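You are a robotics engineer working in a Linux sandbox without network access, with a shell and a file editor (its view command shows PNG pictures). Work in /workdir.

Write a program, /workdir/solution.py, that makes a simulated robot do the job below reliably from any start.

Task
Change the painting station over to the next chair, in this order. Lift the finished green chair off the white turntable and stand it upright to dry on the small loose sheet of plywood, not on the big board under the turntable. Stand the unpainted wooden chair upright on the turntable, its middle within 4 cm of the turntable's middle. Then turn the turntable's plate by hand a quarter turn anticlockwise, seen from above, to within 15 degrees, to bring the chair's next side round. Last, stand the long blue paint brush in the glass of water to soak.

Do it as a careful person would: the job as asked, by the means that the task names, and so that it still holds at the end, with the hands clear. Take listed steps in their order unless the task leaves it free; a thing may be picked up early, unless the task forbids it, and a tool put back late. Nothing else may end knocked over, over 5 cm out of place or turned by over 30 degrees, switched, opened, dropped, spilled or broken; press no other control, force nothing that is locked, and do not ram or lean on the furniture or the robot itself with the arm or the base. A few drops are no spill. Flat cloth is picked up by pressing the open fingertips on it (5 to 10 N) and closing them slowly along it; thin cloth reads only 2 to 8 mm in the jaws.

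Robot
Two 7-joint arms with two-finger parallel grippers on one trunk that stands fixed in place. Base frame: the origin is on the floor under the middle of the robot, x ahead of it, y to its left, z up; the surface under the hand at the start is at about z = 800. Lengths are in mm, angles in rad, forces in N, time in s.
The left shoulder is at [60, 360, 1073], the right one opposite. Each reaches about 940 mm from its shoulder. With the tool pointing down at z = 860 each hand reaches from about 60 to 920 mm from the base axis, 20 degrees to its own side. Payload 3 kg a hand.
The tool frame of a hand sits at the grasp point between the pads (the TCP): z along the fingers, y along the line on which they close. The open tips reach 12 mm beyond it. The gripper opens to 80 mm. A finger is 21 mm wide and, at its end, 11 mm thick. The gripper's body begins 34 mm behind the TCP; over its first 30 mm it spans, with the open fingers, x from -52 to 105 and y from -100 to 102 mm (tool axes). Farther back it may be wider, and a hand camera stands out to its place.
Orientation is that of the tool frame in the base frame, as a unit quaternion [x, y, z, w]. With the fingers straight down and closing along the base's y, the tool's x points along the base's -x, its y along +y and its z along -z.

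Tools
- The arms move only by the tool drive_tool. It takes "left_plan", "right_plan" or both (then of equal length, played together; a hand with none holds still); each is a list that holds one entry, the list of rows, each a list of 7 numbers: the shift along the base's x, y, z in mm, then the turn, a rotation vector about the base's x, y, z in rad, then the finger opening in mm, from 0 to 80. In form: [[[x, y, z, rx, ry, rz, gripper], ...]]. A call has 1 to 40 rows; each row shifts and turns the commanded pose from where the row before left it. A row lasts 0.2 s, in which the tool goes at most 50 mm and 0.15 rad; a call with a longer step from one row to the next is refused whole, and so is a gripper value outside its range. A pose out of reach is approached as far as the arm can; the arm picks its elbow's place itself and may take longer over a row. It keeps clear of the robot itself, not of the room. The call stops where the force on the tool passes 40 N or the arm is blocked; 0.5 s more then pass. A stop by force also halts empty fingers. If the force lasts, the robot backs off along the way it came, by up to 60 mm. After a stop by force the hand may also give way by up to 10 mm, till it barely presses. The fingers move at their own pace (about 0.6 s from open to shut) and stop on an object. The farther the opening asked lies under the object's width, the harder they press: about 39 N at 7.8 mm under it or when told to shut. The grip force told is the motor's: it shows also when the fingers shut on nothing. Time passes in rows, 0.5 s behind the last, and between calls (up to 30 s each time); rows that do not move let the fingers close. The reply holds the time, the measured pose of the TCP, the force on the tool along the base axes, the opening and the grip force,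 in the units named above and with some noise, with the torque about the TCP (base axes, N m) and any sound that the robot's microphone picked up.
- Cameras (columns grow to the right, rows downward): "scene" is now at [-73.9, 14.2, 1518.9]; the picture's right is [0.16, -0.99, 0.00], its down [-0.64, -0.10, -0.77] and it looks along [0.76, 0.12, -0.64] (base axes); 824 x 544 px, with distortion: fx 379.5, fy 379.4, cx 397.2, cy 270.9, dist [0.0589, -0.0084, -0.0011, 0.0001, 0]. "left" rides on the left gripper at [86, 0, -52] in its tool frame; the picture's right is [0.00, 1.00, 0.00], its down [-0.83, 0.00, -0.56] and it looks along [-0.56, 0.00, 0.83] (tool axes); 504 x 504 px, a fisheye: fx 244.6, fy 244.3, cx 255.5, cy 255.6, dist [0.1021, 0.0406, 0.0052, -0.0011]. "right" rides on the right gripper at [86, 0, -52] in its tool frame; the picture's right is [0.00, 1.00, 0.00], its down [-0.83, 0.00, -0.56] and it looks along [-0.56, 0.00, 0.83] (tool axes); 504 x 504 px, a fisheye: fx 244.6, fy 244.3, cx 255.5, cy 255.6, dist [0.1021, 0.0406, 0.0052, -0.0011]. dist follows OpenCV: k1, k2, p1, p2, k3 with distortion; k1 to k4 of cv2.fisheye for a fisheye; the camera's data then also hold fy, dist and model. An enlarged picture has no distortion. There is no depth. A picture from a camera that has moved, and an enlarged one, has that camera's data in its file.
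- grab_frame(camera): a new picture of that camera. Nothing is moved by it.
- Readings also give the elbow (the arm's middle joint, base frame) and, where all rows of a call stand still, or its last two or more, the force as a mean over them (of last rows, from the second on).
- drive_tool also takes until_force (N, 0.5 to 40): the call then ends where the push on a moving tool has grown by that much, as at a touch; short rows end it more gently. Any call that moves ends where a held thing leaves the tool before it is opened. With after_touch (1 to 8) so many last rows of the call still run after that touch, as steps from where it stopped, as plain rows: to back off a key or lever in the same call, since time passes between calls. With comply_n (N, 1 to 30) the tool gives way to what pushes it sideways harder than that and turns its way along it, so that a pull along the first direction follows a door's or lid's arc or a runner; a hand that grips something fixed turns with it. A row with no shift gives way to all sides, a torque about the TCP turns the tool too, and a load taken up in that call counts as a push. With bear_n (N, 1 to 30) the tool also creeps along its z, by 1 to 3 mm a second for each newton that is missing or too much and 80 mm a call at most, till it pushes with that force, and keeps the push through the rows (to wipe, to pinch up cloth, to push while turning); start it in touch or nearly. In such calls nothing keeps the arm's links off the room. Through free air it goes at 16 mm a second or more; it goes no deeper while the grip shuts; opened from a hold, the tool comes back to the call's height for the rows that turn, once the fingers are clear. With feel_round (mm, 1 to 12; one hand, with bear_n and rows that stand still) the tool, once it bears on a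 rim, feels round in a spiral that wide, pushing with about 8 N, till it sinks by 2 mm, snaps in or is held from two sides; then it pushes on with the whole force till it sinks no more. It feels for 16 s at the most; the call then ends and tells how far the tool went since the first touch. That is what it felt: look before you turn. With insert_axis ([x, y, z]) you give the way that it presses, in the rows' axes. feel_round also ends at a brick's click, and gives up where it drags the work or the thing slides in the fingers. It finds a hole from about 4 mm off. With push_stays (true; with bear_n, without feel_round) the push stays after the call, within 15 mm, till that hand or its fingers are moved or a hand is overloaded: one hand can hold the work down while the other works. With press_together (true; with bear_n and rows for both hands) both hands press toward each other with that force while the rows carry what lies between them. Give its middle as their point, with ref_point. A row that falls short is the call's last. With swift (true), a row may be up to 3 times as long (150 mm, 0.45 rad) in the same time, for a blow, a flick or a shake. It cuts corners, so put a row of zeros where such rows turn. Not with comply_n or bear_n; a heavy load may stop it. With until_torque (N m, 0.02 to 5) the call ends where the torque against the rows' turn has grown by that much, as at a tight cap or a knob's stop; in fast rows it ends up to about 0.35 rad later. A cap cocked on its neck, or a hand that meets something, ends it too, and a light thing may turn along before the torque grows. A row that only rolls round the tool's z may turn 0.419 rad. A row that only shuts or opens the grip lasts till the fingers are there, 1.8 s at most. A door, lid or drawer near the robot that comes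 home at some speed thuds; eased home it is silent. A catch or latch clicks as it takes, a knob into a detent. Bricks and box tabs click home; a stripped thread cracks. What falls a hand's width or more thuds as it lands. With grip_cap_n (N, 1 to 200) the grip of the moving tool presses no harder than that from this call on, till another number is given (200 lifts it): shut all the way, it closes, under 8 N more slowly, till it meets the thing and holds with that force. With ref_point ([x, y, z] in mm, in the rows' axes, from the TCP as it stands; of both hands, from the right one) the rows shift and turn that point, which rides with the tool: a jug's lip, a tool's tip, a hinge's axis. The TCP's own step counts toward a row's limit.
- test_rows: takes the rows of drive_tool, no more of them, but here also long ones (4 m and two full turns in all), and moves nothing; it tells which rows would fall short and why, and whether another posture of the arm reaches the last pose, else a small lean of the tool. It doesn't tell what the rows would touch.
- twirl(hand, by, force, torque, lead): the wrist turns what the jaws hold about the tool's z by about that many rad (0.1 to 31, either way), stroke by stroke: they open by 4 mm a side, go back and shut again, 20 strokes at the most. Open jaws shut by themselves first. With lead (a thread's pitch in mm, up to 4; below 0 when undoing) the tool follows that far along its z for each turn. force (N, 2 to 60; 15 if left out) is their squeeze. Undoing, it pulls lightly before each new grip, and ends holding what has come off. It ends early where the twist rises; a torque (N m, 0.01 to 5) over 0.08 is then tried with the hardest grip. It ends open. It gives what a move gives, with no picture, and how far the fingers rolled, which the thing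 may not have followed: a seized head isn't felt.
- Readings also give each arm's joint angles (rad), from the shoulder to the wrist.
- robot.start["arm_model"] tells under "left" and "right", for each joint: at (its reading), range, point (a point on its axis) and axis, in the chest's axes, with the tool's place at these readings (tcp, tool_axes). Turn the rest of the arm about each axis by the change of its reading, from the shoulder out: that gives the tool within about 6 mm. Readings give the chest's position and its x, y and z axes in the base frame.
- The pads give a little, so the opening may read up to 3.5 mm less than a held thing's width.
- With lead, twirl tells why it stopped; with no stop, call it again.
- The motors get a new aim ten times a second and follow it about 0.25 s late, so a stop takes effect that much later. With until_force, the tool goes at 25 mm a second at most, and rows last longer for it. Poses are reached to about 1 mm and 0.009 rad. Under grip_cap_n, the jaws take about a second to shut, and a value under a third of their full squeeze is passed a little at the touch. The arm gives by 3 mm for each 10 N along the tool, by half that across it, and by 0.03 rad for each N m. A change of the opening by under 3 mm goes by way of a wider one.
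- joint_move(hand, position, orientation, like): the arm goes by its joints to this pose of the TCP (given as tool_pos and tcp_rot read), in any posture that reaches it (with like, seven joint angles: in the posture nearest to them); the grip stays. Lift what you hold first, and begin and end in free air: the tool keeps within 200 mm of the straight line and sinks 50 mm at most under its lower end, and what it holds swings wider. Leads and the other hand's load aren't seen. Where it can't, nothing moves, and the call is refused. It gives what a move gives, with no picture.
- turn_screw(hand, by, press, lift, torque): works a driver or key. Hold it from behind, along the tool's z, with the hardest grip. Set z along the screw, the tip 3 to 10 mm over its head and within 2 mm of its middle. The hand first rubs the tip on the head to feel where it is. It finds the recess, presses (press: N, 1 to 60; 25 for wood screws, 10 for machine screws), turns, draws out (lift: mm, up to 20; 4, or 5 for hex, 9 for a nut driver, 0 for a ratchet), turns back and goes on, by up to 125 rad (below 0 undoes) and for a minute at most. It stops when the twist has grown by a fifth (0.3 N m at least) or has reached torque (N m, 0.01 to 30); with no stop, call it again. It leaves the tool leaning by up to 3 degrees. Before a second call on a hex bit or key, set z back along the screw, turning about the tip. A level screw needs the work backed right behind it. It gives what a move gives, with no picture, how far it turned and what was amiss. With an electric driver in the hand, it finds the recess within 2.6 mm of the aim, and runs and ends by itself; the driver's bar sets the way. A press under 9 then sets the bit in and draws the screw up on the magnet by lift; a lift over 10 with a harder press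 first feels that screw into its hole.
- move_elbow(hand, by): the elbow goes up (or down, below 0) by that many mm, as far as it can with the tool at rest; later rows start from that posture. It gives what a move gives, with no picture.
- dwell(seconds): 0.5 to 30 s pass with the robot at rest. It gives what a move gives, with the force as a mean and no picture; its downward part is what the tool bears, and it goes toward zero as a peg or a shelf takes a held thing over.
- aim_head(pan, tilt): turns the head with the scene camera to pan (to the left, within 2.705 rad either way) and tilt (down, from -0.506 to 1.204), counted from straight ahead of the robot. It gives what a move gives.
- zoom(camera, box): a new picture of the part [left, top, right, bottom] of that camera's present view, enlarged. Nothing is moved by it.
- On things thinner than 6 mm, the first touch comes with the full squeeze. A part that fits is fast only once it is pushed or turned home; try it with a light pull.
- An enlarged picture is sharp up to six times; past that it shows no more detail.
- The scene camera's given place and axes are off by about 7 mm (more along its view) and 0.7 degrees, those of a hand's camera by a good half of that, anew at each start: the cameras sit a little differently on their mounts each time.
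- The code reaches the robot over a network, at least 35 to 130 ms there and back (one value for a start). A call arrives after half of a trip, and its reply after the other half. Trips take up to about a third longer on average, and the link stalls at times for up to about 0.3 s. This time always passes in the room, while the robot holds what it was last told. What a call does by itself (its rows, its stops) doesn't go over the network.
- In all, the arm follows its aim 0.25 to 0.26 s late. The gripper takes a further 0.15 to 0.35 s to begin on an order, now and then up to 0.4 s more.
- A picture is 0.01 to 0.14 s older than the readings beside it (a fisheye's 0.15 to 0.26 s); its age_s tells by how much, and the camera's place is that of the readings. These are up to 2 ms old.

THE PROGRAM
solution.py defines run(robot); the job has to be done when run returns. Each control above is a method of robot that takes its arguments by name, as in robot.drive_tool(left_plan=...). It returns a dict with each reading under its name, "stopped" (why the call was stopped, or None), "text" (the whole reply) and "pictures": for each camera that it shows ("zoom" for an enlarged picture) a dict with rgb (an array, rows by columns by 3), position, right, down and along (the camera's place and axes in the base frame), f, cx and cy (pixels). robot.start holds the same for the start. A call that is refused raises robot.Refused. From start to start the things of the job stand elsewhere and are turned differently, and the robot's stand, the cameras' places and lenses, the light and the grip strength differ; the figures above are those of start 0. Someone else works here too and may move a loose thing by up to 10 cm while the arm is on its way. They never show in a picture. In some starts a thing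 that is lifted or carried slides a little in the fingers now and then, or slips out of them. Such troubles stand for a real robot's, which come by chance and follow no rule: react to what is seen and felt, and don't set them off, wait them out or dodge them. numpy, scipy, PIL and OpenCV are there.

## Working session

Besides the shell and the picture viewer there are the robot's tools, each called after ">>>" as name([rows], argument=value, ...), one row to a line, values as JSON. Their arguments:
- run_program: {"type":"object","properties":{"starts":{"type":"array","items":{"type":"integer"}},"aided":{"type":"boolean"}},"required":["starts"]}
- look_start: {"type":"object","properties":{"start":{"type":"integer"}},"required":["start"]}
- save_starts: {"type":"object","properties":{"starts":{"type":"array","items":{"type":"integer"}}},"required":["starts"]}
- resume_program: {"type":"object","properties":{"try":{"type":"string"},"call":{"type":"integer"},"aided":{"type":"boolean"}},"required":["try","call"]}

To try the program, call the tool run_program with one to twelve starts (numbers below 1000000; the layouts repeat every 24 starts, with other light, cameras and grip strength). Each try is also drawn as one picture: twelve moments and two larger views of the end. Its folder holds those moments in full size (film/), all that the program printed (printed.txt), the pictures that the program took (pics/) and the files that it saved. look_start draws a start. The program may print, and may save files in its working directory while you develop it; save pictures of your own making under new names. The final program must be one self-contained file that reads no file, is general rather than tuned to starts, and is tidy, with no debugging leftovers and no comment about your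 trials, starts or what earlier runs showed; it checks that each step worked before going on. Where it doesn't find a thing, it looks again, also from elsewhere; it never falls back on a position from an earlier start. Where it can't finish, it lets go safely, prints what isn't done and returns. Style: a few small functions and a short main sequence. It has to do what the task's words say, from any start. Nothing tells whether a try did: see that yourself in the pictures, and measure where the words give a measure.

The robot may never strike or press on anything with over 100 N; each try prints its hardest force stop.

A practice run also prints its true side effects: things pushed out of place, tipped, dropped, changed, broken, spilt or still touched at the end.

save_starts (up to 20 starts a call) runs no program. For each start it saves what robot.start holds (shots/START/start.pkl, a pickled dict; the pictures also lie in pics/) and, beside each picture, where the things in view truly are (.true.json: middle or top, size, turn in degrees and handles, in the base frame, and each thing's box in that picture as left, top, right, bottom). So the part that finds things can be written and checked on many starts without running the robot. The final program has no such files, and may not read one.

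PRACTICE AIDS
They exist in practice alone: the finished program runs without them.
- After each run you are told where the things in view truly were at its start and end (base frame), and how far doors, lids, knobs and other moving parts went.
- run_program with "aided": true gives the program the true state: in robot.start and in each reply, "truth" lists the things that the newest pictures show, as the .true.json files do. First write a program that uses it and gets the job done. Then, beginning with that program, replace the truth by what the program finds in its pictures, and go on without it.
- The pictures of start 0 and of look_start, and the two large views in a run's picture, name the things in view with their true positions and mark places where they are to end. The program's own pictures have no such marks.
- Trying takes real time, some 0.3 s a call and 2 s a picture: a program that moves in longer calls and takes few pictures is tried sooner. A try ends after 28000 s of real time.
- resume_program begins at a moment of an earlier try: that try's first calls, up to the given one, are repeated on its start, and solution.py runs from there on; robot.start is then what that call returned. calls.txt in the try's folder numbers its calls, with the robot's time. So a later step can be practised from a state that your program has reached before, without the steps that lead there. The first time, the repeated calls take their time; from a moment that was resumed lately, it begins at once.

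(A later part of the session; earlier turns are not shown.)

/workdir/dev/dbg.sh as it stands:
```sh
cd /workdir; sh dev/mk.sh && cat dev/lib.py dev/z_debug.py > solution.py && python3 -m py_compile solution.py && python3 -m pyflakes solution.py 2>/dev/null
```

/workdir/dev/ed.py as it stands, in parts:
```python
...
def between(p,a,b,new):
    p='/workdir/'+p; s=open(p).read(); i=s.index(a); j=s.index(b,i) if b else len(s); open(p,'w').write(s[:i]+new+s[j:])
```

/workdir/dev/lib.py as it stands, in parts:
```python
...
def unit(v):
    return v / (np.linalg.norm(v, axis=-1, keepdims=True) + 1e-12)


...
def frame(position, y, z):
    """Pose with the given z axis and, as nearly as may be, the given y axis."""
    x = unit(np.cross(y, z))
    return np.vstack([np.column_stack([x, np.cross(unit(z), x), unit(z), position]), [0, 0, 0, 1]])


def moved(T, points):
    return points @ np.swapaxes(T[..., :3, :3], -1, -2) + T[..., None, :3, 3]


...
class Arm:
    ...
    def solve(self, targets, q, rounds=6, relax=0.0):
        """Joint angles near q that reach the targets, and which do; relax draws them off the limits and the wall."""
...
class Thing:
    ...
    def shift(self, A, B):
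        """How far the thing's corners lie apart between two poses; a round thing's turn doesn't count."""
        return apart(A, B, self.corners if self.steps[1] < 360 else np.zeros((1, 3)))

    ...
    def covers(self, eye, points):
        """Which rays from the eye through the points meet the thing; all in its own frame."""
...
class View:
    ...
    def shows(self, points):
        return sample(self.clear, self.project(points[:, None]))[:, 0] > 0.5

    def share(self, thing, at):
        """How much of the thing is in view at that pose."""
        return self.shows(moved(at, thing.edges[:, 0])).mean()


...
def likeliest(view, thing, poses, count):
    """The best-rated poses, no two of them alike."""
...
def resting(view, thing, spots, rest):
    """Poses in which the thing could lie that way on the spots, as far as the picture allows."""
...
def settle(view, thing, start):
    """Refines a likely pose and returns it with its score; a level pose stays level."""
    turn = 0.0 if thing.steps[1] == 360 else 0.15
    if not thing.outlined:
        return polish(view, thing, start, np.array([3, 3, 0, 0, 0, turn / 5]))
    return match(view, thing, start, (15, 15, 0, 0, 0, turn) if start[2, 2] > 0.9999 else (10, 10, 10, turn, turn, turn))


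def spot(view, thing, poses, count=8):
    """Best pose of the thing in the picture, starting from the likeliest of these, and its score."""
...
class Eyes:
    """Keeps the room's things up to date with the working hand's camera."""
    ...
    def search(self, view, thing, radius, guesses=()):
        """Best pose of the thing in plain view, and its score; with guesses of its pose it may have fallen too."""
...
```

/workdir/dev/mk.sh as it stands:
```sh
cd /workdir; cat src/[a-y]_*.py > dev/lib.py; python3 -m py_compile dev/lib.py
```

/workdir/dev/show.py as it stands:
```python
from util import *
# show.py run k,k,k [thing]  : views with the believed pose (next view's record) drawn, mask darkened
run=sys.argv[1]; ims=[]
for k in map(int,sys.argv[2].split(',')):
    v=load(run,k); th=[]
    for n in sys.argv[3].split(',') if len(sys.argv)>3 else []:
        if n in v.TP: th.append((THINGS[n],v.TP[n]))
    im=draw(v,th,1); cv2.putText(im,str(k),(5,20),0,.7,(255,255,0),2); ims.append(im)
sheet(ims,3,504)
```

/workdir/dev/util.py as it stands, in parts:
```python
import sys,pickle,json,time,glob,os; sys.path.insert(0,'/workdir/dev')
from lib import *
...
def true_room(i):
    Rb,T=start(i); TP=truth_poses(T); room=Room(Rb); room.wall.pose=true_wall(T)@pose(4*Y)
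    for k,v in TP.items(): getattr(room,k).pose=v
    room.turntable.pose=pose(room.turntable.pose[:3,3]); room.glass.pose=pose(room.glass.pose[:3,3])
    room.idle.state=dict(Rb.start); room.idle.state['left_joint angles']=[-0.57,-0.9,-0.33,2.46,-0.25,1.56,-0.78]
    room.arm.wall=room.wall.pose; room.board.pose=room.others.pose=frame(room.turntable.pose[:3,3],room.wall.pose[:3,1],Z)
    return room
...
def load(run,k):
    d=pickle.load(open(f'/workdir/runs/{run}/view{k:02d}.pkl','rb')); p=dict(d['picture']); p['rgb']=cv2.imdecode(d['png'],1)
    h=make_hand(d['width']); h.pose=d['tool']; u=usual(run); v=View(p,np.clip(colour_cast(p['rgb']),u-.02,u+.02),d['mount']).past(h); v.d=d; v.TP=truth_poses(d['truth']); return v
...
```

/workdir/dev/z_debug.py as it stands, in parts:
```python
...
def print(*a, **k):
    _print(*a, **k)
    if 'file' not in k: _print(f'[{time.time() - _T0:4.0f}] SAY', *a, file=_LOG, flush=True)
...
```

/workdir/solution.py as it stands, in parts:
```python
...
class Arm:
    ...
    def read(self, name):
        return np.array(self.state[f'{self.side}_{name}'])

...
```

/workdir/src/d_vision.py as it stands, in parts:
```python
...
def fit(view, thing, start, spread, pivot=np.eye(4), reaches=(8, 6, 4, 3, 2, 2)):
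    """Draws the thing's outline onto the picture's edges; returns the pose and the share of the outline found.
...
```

View /workdir/dev/m0.png

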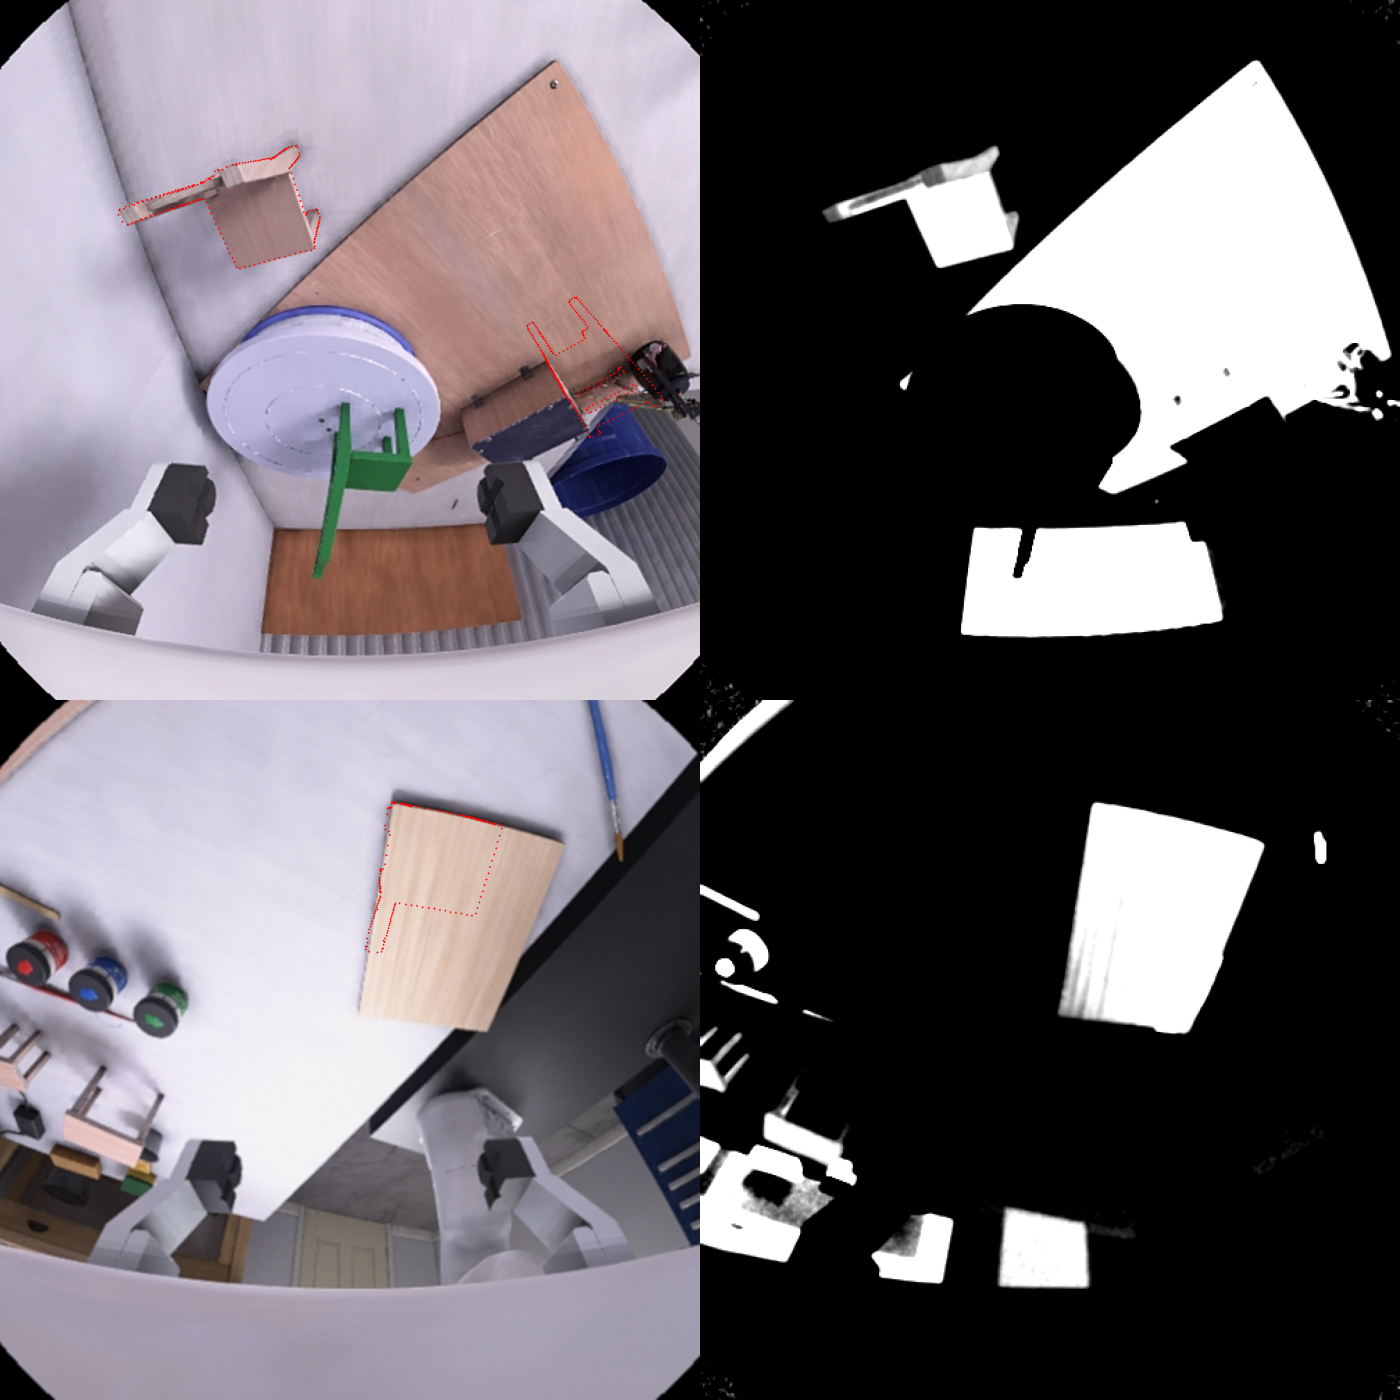

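```bash
cd /workdir/dev; export OMP_NUM_THREADS=1; cat > t49.py <<'E'
from util import *
import lib
def make(cut):
    def silhouette(view, thing, at):
        eye = np.linalg.solve(at, view.camera[:, 3])[:3]
        points, along = thing.edges[:, 0], thing.edges[:, 1]
        across=np.cross(along, unit(points - eye)); side = 0.7 * unit(across)
        one, other = thing.covers(eye, points + side), thing.covers(eye, points - side)
        s=np.linalg.norm(across,axis=1)
        keep = (one != other) & view.shows(moved(at, points)) & (s>(cut if cut>=0 else np.arange(len(s))*0.618%1))
        return points[keep], (points + np.where(one[:, None], -side, side))[keep]
    return silhouette
for run,k in (('012_start113',1),('012_start103',3),('009_start10',1)):
    room=true_room(int(run.split('start')[1])%24); eyes=Eyes(room); th=room.wooden if run[2]=='2' else room.green; v=load(run,k)
    spots=eyes.spots(th,np.inf); spots=spots[v.shows(spots+40*Z)]; P=resting(v,th,spots,np.eye(4)); C=likeliest(v,th,P,8)
    for cut in (0,0.4,0.6,-1):
        lib.silhouette=make(cut); r=settle(v,th,C[0]); r2=settle(v,th,r[0]); b=spot(v,th,P)
        print(run,cut,'first %.2f e%.0f again %.2f e%.0f; spot %.2f e%.0f; true %.2f'%(r[1],th.shift(r[0],th.pose),r2[1],th.shift(r2[0],th.pose),b[1],th.shift(b[0],th.pose),settle(v,th,th.pose)[1]), v.share(th,b[0]))
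E
python t49.py
```

```text
012_start113 0 first 0.30 e13 again 0.43 e14; spot 0.45 e385; true 0.93 1.0
012_start113 0.4 first 0.75 e3 again 0.91 e2; spot 0.93 e3; true 0.91 1.0
012_start113 0.6 first 0.89 e2 again 0.88 e2; spot 0.91 e3; true 0.88 1.0
012_start113 -1 first 0.87 e3 again 0.92 e2; spot 0.92 e2; true 0.92 1.0
012_start103 0 first 0.70 e587 again 0.72 e587; spot 0.72 e587; true 0.00 1.0
012_start103 0.4 first 0.63 e587 again 0.64 e587; spot 0.74 e601; true 0.00 1.0
012_start103 0.6 first 0.64 e587 again 0.64 e587; spot 0.69 e602; true 0.00 1.0
012_start103 -1 first 0.67 e587 again 0.68 e587; spot 0.69 e588; true 0.00 1.0
009_start10 0 first 0.57 e164 again 0.59 e165; spot 0.89 e35; true 0.87 0.41359447004608296
009_start10 0.4 first 0.58 e165 again 0.59 e166; spot 0.89 e35; true 0.87 0.41359447004608296
009_start10 0.6 first 0.59 e165 again 0.60 e166; spot 0.90 e35; true 0.89 0.41244239631336405
009_start10 -1 first 0.52 e164 again 0.60 e165; spot 0.90 e36; true 0.88 0.41359447004608296
```

```bash
cd /workdir/dev; export OMP_NUM_THREADS=1; cat > e.py <<'E'
from ed import *
between('src/d_vision.py','def silhouette(','def fit(','''def silhouette(view, thing, at):
    """Visible points of the thing's outline, and for each a point just outside it, in the thing's frame."""
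    eye = np.linalg.solve(at, view.camera[:, 3])[:3]
    points, along = thing.edges[:, 0], thing.edges[:, 1]
    across = np.cross(along, unit(points - eye))
    side, end_on = 0.7 * unit(across), np.linalg.norm(across, axis=1) < 0.5
    one, other = thing.covers(eye, points + side), thing.covers(eye, points - side)
    keep = (one != other) & ~end_on & view.shows(moved(at, points))
    return points[keep], (points + np.where(one[:, None], -side, side))[keep]


''')
E
python e.py; cd ..; sh dev/mk.sh; cd dev; cat > t47.py <<'E'
# upright search of both chairs in the survey views
from util import *
runs=[r for r in sorted(os.listdir('../runs')) if r[:3] in ('009','011','012')][int(sys.argv[1])::2]
R=[];FP=[]
for run in runs:
    i=int(run.split('start')[1])%24; room=true_room(i); eyes=Eyes(room)
    for k in (1,2,3):
        v=load(run,k)
        for th in (room.green,room.wooden):
            true=th.pose; vis=v.share(th,true); d=np.linalg.norm(true[:3,3]-v.camera[:3,3])
            at,sc=eyes.search(v,th,np.inf); err=999 if at is None else th.shift(at,true); n=0 if at is None else len(silhouette(v,th,at)[0])
            if vis>.8 and d<600:
                R.append((sc,err,n))
                if sc<th.sure+.05 or err>12: print(run,k,th.name,f'd{d:.0f} v{vis:.2f} s{sc:.2f} e{err:.0f} (true {settle(v,th,true)[1]:.2f})',flush=True)
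            elif err>30: FP.append((round(float(sc),2),n,run[4:],k,th.name[0]))
R=np.array(R); print(len(R),'score',np.percentile(R[:,0],[0,10,50]),'err',np.percentile(R[:,1],[50,90,100]),'n',np.sort(R[:,2]),'FP',sorted(FP)[-6:])
E
timeout 570 python t47.py 0 > /tmp/a.txt & timeout 570 python t47.py 1 > /tmp/b.txt; wait; cat /tmp/a.txt /tmp/b.txt; cat hb.py | head -40
```

```text
012_start101 1 green chair d484 v0.87 s0.84 e17 (true 0.90)
30 score [0.73 0.81 0.88] err [ 2.73  5.83 17.4 ] n [ 69.  79.  86.  93.  97. 107. 112. 117. 120. 154. 167. 185. 189. 196. 197. 206. 206. 209. 212. 221. 221. 233. 242. 250. 264. 264. 267. 271. 276. 280.] FP [(0.53, 154, 'start10', 3, 'w'), (0.54, 100, 'start101', 3, 'w'), (0.55, 74, 'start51', 3, 'w'), (0.59, 61, 'start3', 3, 'w'), (0.63, 78, 'start115', 3, 'w'), (0.65, 113, 'start10', 1, 'g')]
009_start5 1 green chair d474 v1.00 s0.93 e16 (true 0.90)
011_start29 2 wooden chair d405 v0.83 s0.70 e3 (true 0.76)
25 score [0.7  0.8  0.89] err [ 2.54  5.02 15.56] n [ 71.  72.  76.  82.  83.  91. 121. 128. 140. 142. 199. 205. 208. 215. 215. 218. 224. 224. 228. 234. 240. 255. 259. 266. 269.] FP [(0.4, 177, 'start42', 3, 'w'), (0.44, 86, 'start112', 3, 'w'), (0.48, 156, 'start1', 3, 'w'), (0.5, 67, 'start118', 3, 'w'), (0.55, 68, 'start70', 3, 'w'), (0.69, 92, 'start103', 3, 'w')]
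# benchmark of hold_of on logged pictures
from util import *
import re,lib
def cases(pats):
    for f in sorted(sum([glob.glob(f'/workdir/runs/{p}*/log.txt') for p in pats],[])):
        run=f.split('/')[3]; k=None
        for l in open(f):
            m=re.search(r'VIEW (\d+)',l)
            if m: k=int(m[1])
            m=re.search(r'hold (\w+) chair shift ([\d.]+) \[(.*?)\] yaw (\S+) tilt (\S+)(.*)assumed \[(.*?)\] yaw (\S+) tilt (\S+)',l)
            if m and float(m[9])<3 and os.path.exists(f'/workdir/runs/{run}/view{k:02d}.pkl'):
                at=pose(np.array(m[7].split(),float)-85*Z)@spin(Z,float(m[8])); yield run,k,m[1],at,float(m[2]),float(m[5])
def ask(v,name,at):
    class E: pass
    E.arm=E(); E.arm.tool=v.d['tool']; hold=np.linalg.inv(at)@v.d['tool']
    return v.d['tool']@np.linalg.inv(Eyes.hold_of(E,v,THINGS[name],hold))
if __name__=='__main__':
  for n,(run,k,name,at,old,oldtilt) in enumerate(cases(sys.argv[2:])):
    if n%2!=int(sys.argv[1]): continue
    v=load(run,k); new=ask(v,name,at); c=moved(new,85*Z[None])[0]; tilt=np.degrees(np.arccos(min(1,new[2,2]))); t=v.d['truth'].get(NAMES[name]); s=THINGS[name].shift(new,at)
    err=np.linalg.norm(c-t['centre']) if t else 0; 
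    if s>9 or old>9 or err>6 or (t and abs(tilt-t['tilt'])>4): print(run,k,name,f'old {old:.0f} {oldtilt:.0f} new {s:.0f} tilt {tilt:.0f} d',(c-moved(at,85*Z[None])[0]).round(),'TRUE' if t else '',(t['centre']-moved(at,85*Z[None])[0]).round() if t else '',t['tilt'] if t else '','toolz',v.d['tool'][2,2].round(1),'w',v.d['width'],flush=True)
  print('of',n+1)
```

```bash
cd /workdir/dev; export OMP_NUM_THREADS=1; timeout 570 python hb.py 0 009 010 011 012 > /tmp/a.txt & timeout 570 python hb.py 1 009 010 011 012 > /tmp/b.txt; wait; cat /tmp/a.txt /tmp/b.txt | sort; timeout 200 python t29.py sheet,turntable 009_start0,009_start3,012_start101 2>&1 | tail -8
```

```text
009_start5 14 wooden old 0 0 new 9 tilt 4 d [ 0. -0. -2.] TRUE [ 3.  1. -2.] 5 toolz -0.3 w 68.9
009_start5 15 wooden old 0 0 new 10 tilt 4 d [ 1. -1. -3.] TRUE [ 3.  1. -2.] 5 toolz -0.3 w 68.9
009_start5 6 green old 35 11 new 32 tilt 9 d [-10.   5. -15.] TRUE [ -8.   6. -13.] 9 toolz -0.8 w 66.7
010_start24 13 green old 39 10 new 47 tilt 10 d [-16. -12. -26.] TRUE [-17. -13. -24.] 9 toolz -1.0 w 8.3
010_start24 14 green old 15 1 new 12 tilt 1 d [ -0.  -1. -11.] TRUE [ -2.  -2. -10.] 1 toolz -0.9 w 8.3
010_start29 6 green old 9 2 new 9 tilt 2 d [-3.  4. -5.] TRUE [-5.  3. -3.] 3 toolz -0.8 w 66.6
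010_start30 12 green old 107 33 new 106 tilt 33 d [-11.  38.  31.] TRUE [-12.  37.  31.] 33 toolz -0.3 w 9.0
010_start42 9 green old 10 1 new 11 tilt 1 d [-3.  1. -9.] TRUE [-2. -3. -6.] 1 toolz -0.9 w 8.7
011_start24 13 wooden old 10 4 new 16 tilt 2 d [  2.   1. -13.] TRUE [ 2. -0. -6.] 4 toolz -0.4 w 67.0
011_start24 14 wooden old 2 0 new 9 tilt 3 d [-2.  2. -6.] TRUE [-2. -1. -4.] 2 toolz -0.5 w 67.0
011_start29 11 wooden old 16 5 new 16 tilt 5 d [-1.  6. -5.] TRUE [-3.  5. -6.] 6 toolz -0.4 w 66.7
011_start42 9 green old 7 0 new 10 tilt 1 d [-4.  3. -8.] TRUE [-4. -1. -7.] 1 toolz -0.9 w 9.1
011_start51 12 wooden old 16 4 new 14 tilt 2 d [-0.  6. -9.] TRUE [ -3.   5. -11.] 4 toolz -0.3 w 9.4
011_start51 7 green old 13 2 new 16 tilt 1 d [ -1.   7. -13.] TRUE [ -3.   4. -11.] 3 toolz -0.9 w 9.1
011_start70 9 green old 10 0 new 10 tilt 0 d [-2.  1. -9.] TRUE [-0. -3. -8.] 0 toolz -1.0 w 8.9
012_start103 10 green old 1 0 new 19 tilt 1 d [ -0.  -1. -18.]    toolz 0.2 w 66.7
012_start103 11 green old 1 0 new 19 tilt 7 d [  4.  -1. -10.]    toolz 0.2 w 66.7
012_start103 12 green old 1 0 new 19 tilt 1 d [  1.  -1. -18.]    toolz 0.2 w 66.7
012_start103 13 green old 0 0 new 18 tilt 7 d [ 2. -0. -9.]    toolz 0.2 w 66.7
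012_start103 8 green old 9 3 new 21 tilt 1 d [  1.  -0. -20.]    toolz 0.2 w 66.7
012_start103 9 green old 2 0 new 17 tilt 7 d [ 3.  0. -9.]    toolz 0.2 w 66.7
012_start113 14 wooden old 136 50 new 145 tilt 49 d [-27.  57. -29.]    toolz -1.0 w 7.8
012_start113 15 wooden old 156 55 new 111 tilt 34 d [-15.  44. -38.]    toolz -0.4 w 7.8
012_start115 18 green old 10 2 new 9 tilt 3 d [0. 0. 4.]    toolz 0.2 w 66.3
012_start115 19 green old 2 0 new 11 tilt 0 d [  2.  -2. -10.]    toolz 0.2 w 66.3
012_start115 38 wooden old 121 53 new 17 tilt 2 d [  3.   1. -15.]    toolz -0.0 w 8.8
012_start115 39 wooden old 120 52 new 24 tilt 3 d [  1.   4. -20.]    toolz 0.0 w 8.9
of 126
of 126
sheet 009_start0 8:d208 v0.75 s0.62 e2 (true 0.68)
sheet 009_start3 6:d311 v0.81 s0.32 e578 (true 0.78) | 16:d510 v0.82 s0.51 e26 (true 0.90) | 32:d451 v0.92 s0.49 e54 (true 0.96)
sheet 012_start101 6:d312 v0.90 s0.39 e359 (true 0.65) | 8:d435 v1.00 s0.44 e224 (true 0.95)
sheet 20 score [0.32 0.44 0.76] err [  3.62 237.89 577.72] FP [(0.3, '009_start3', 1), (0.35, '012_start101', 1), (0.37, '009_start0', 1)]
turntable 009_start0 5:d265 v0.76 s0.72 e1 (true 0.79)
turntable 009_start3 10:d359 v0.61 s0.67 e2 (true 0.81)
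turntable 012_start101 
turntable 16 score [0.67 0.76 0.92] err [3.07 3.7  4.  ] FP [(0.35, '009_start0', 3), (0.36, '009_start3', 3), (0.44, '009_start0', 2)]
```

```bash
cd /workdir/dev; export OMP_NUM_THREADS=1; mkdir -p /tmp/old; cat ../src_v3/[a-y]_*.py > /tmp/old/lib.py; sed "s#sys.path.insert(0,'/workdir/dev')#sys.path.insert(0,'/tmp/old')#" util.py > /tmp/old/util.py; cp t29.py /tmp/old/; timeout 200 python /tmp/old/t29.py sheet 009_start0,009_start3,012_start101 2>&1 | tail -8; python show.py 012_start101 6,7,8
```

```text
sheet 009_start0 8:d208 v0.75 s0.62 e2 (true 0.68)
sheet 009_start3 6:d311 v0.81 s0.32 e578 (true 0.78) | 16:d510 v0.82 s0.50 e26 (true 0.90) | 32:d451 v0.92 s0.49 e54 (true 0.96)
sheet 012_start101 6:d312 v0.90 s0.39 e359 (true 0.65) | 8:d435 v1.00 s0.44 e225 (true 0.95)
sheet 20 score [0.32 0.44 0.76] err [  3.65 237.93 577.72] FP [(0.35, '012_start101', 1), (0.36, '009_start3', 1), (0.37, '009_start0', 1)]
```

View /workdir/dev/m0.png

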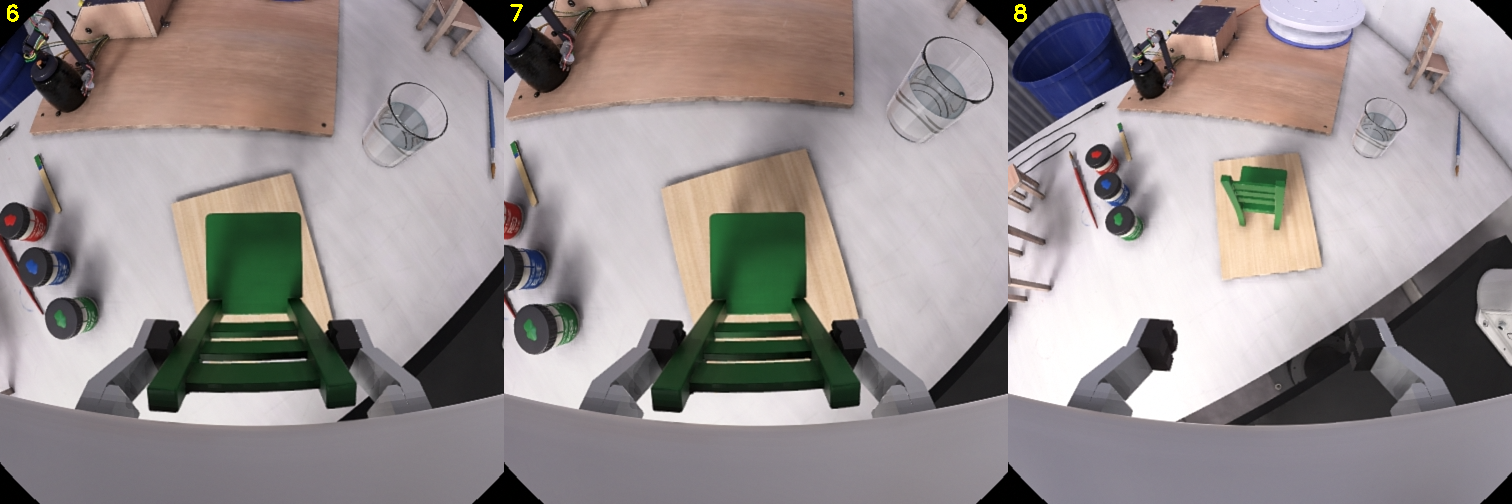

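```bash
cd /workdir; cp -r src src_v4; sh dev/dbg.sh; python -c "import ast;ast.parse(open('solution.py').read())"
```

```text
(no output)
```

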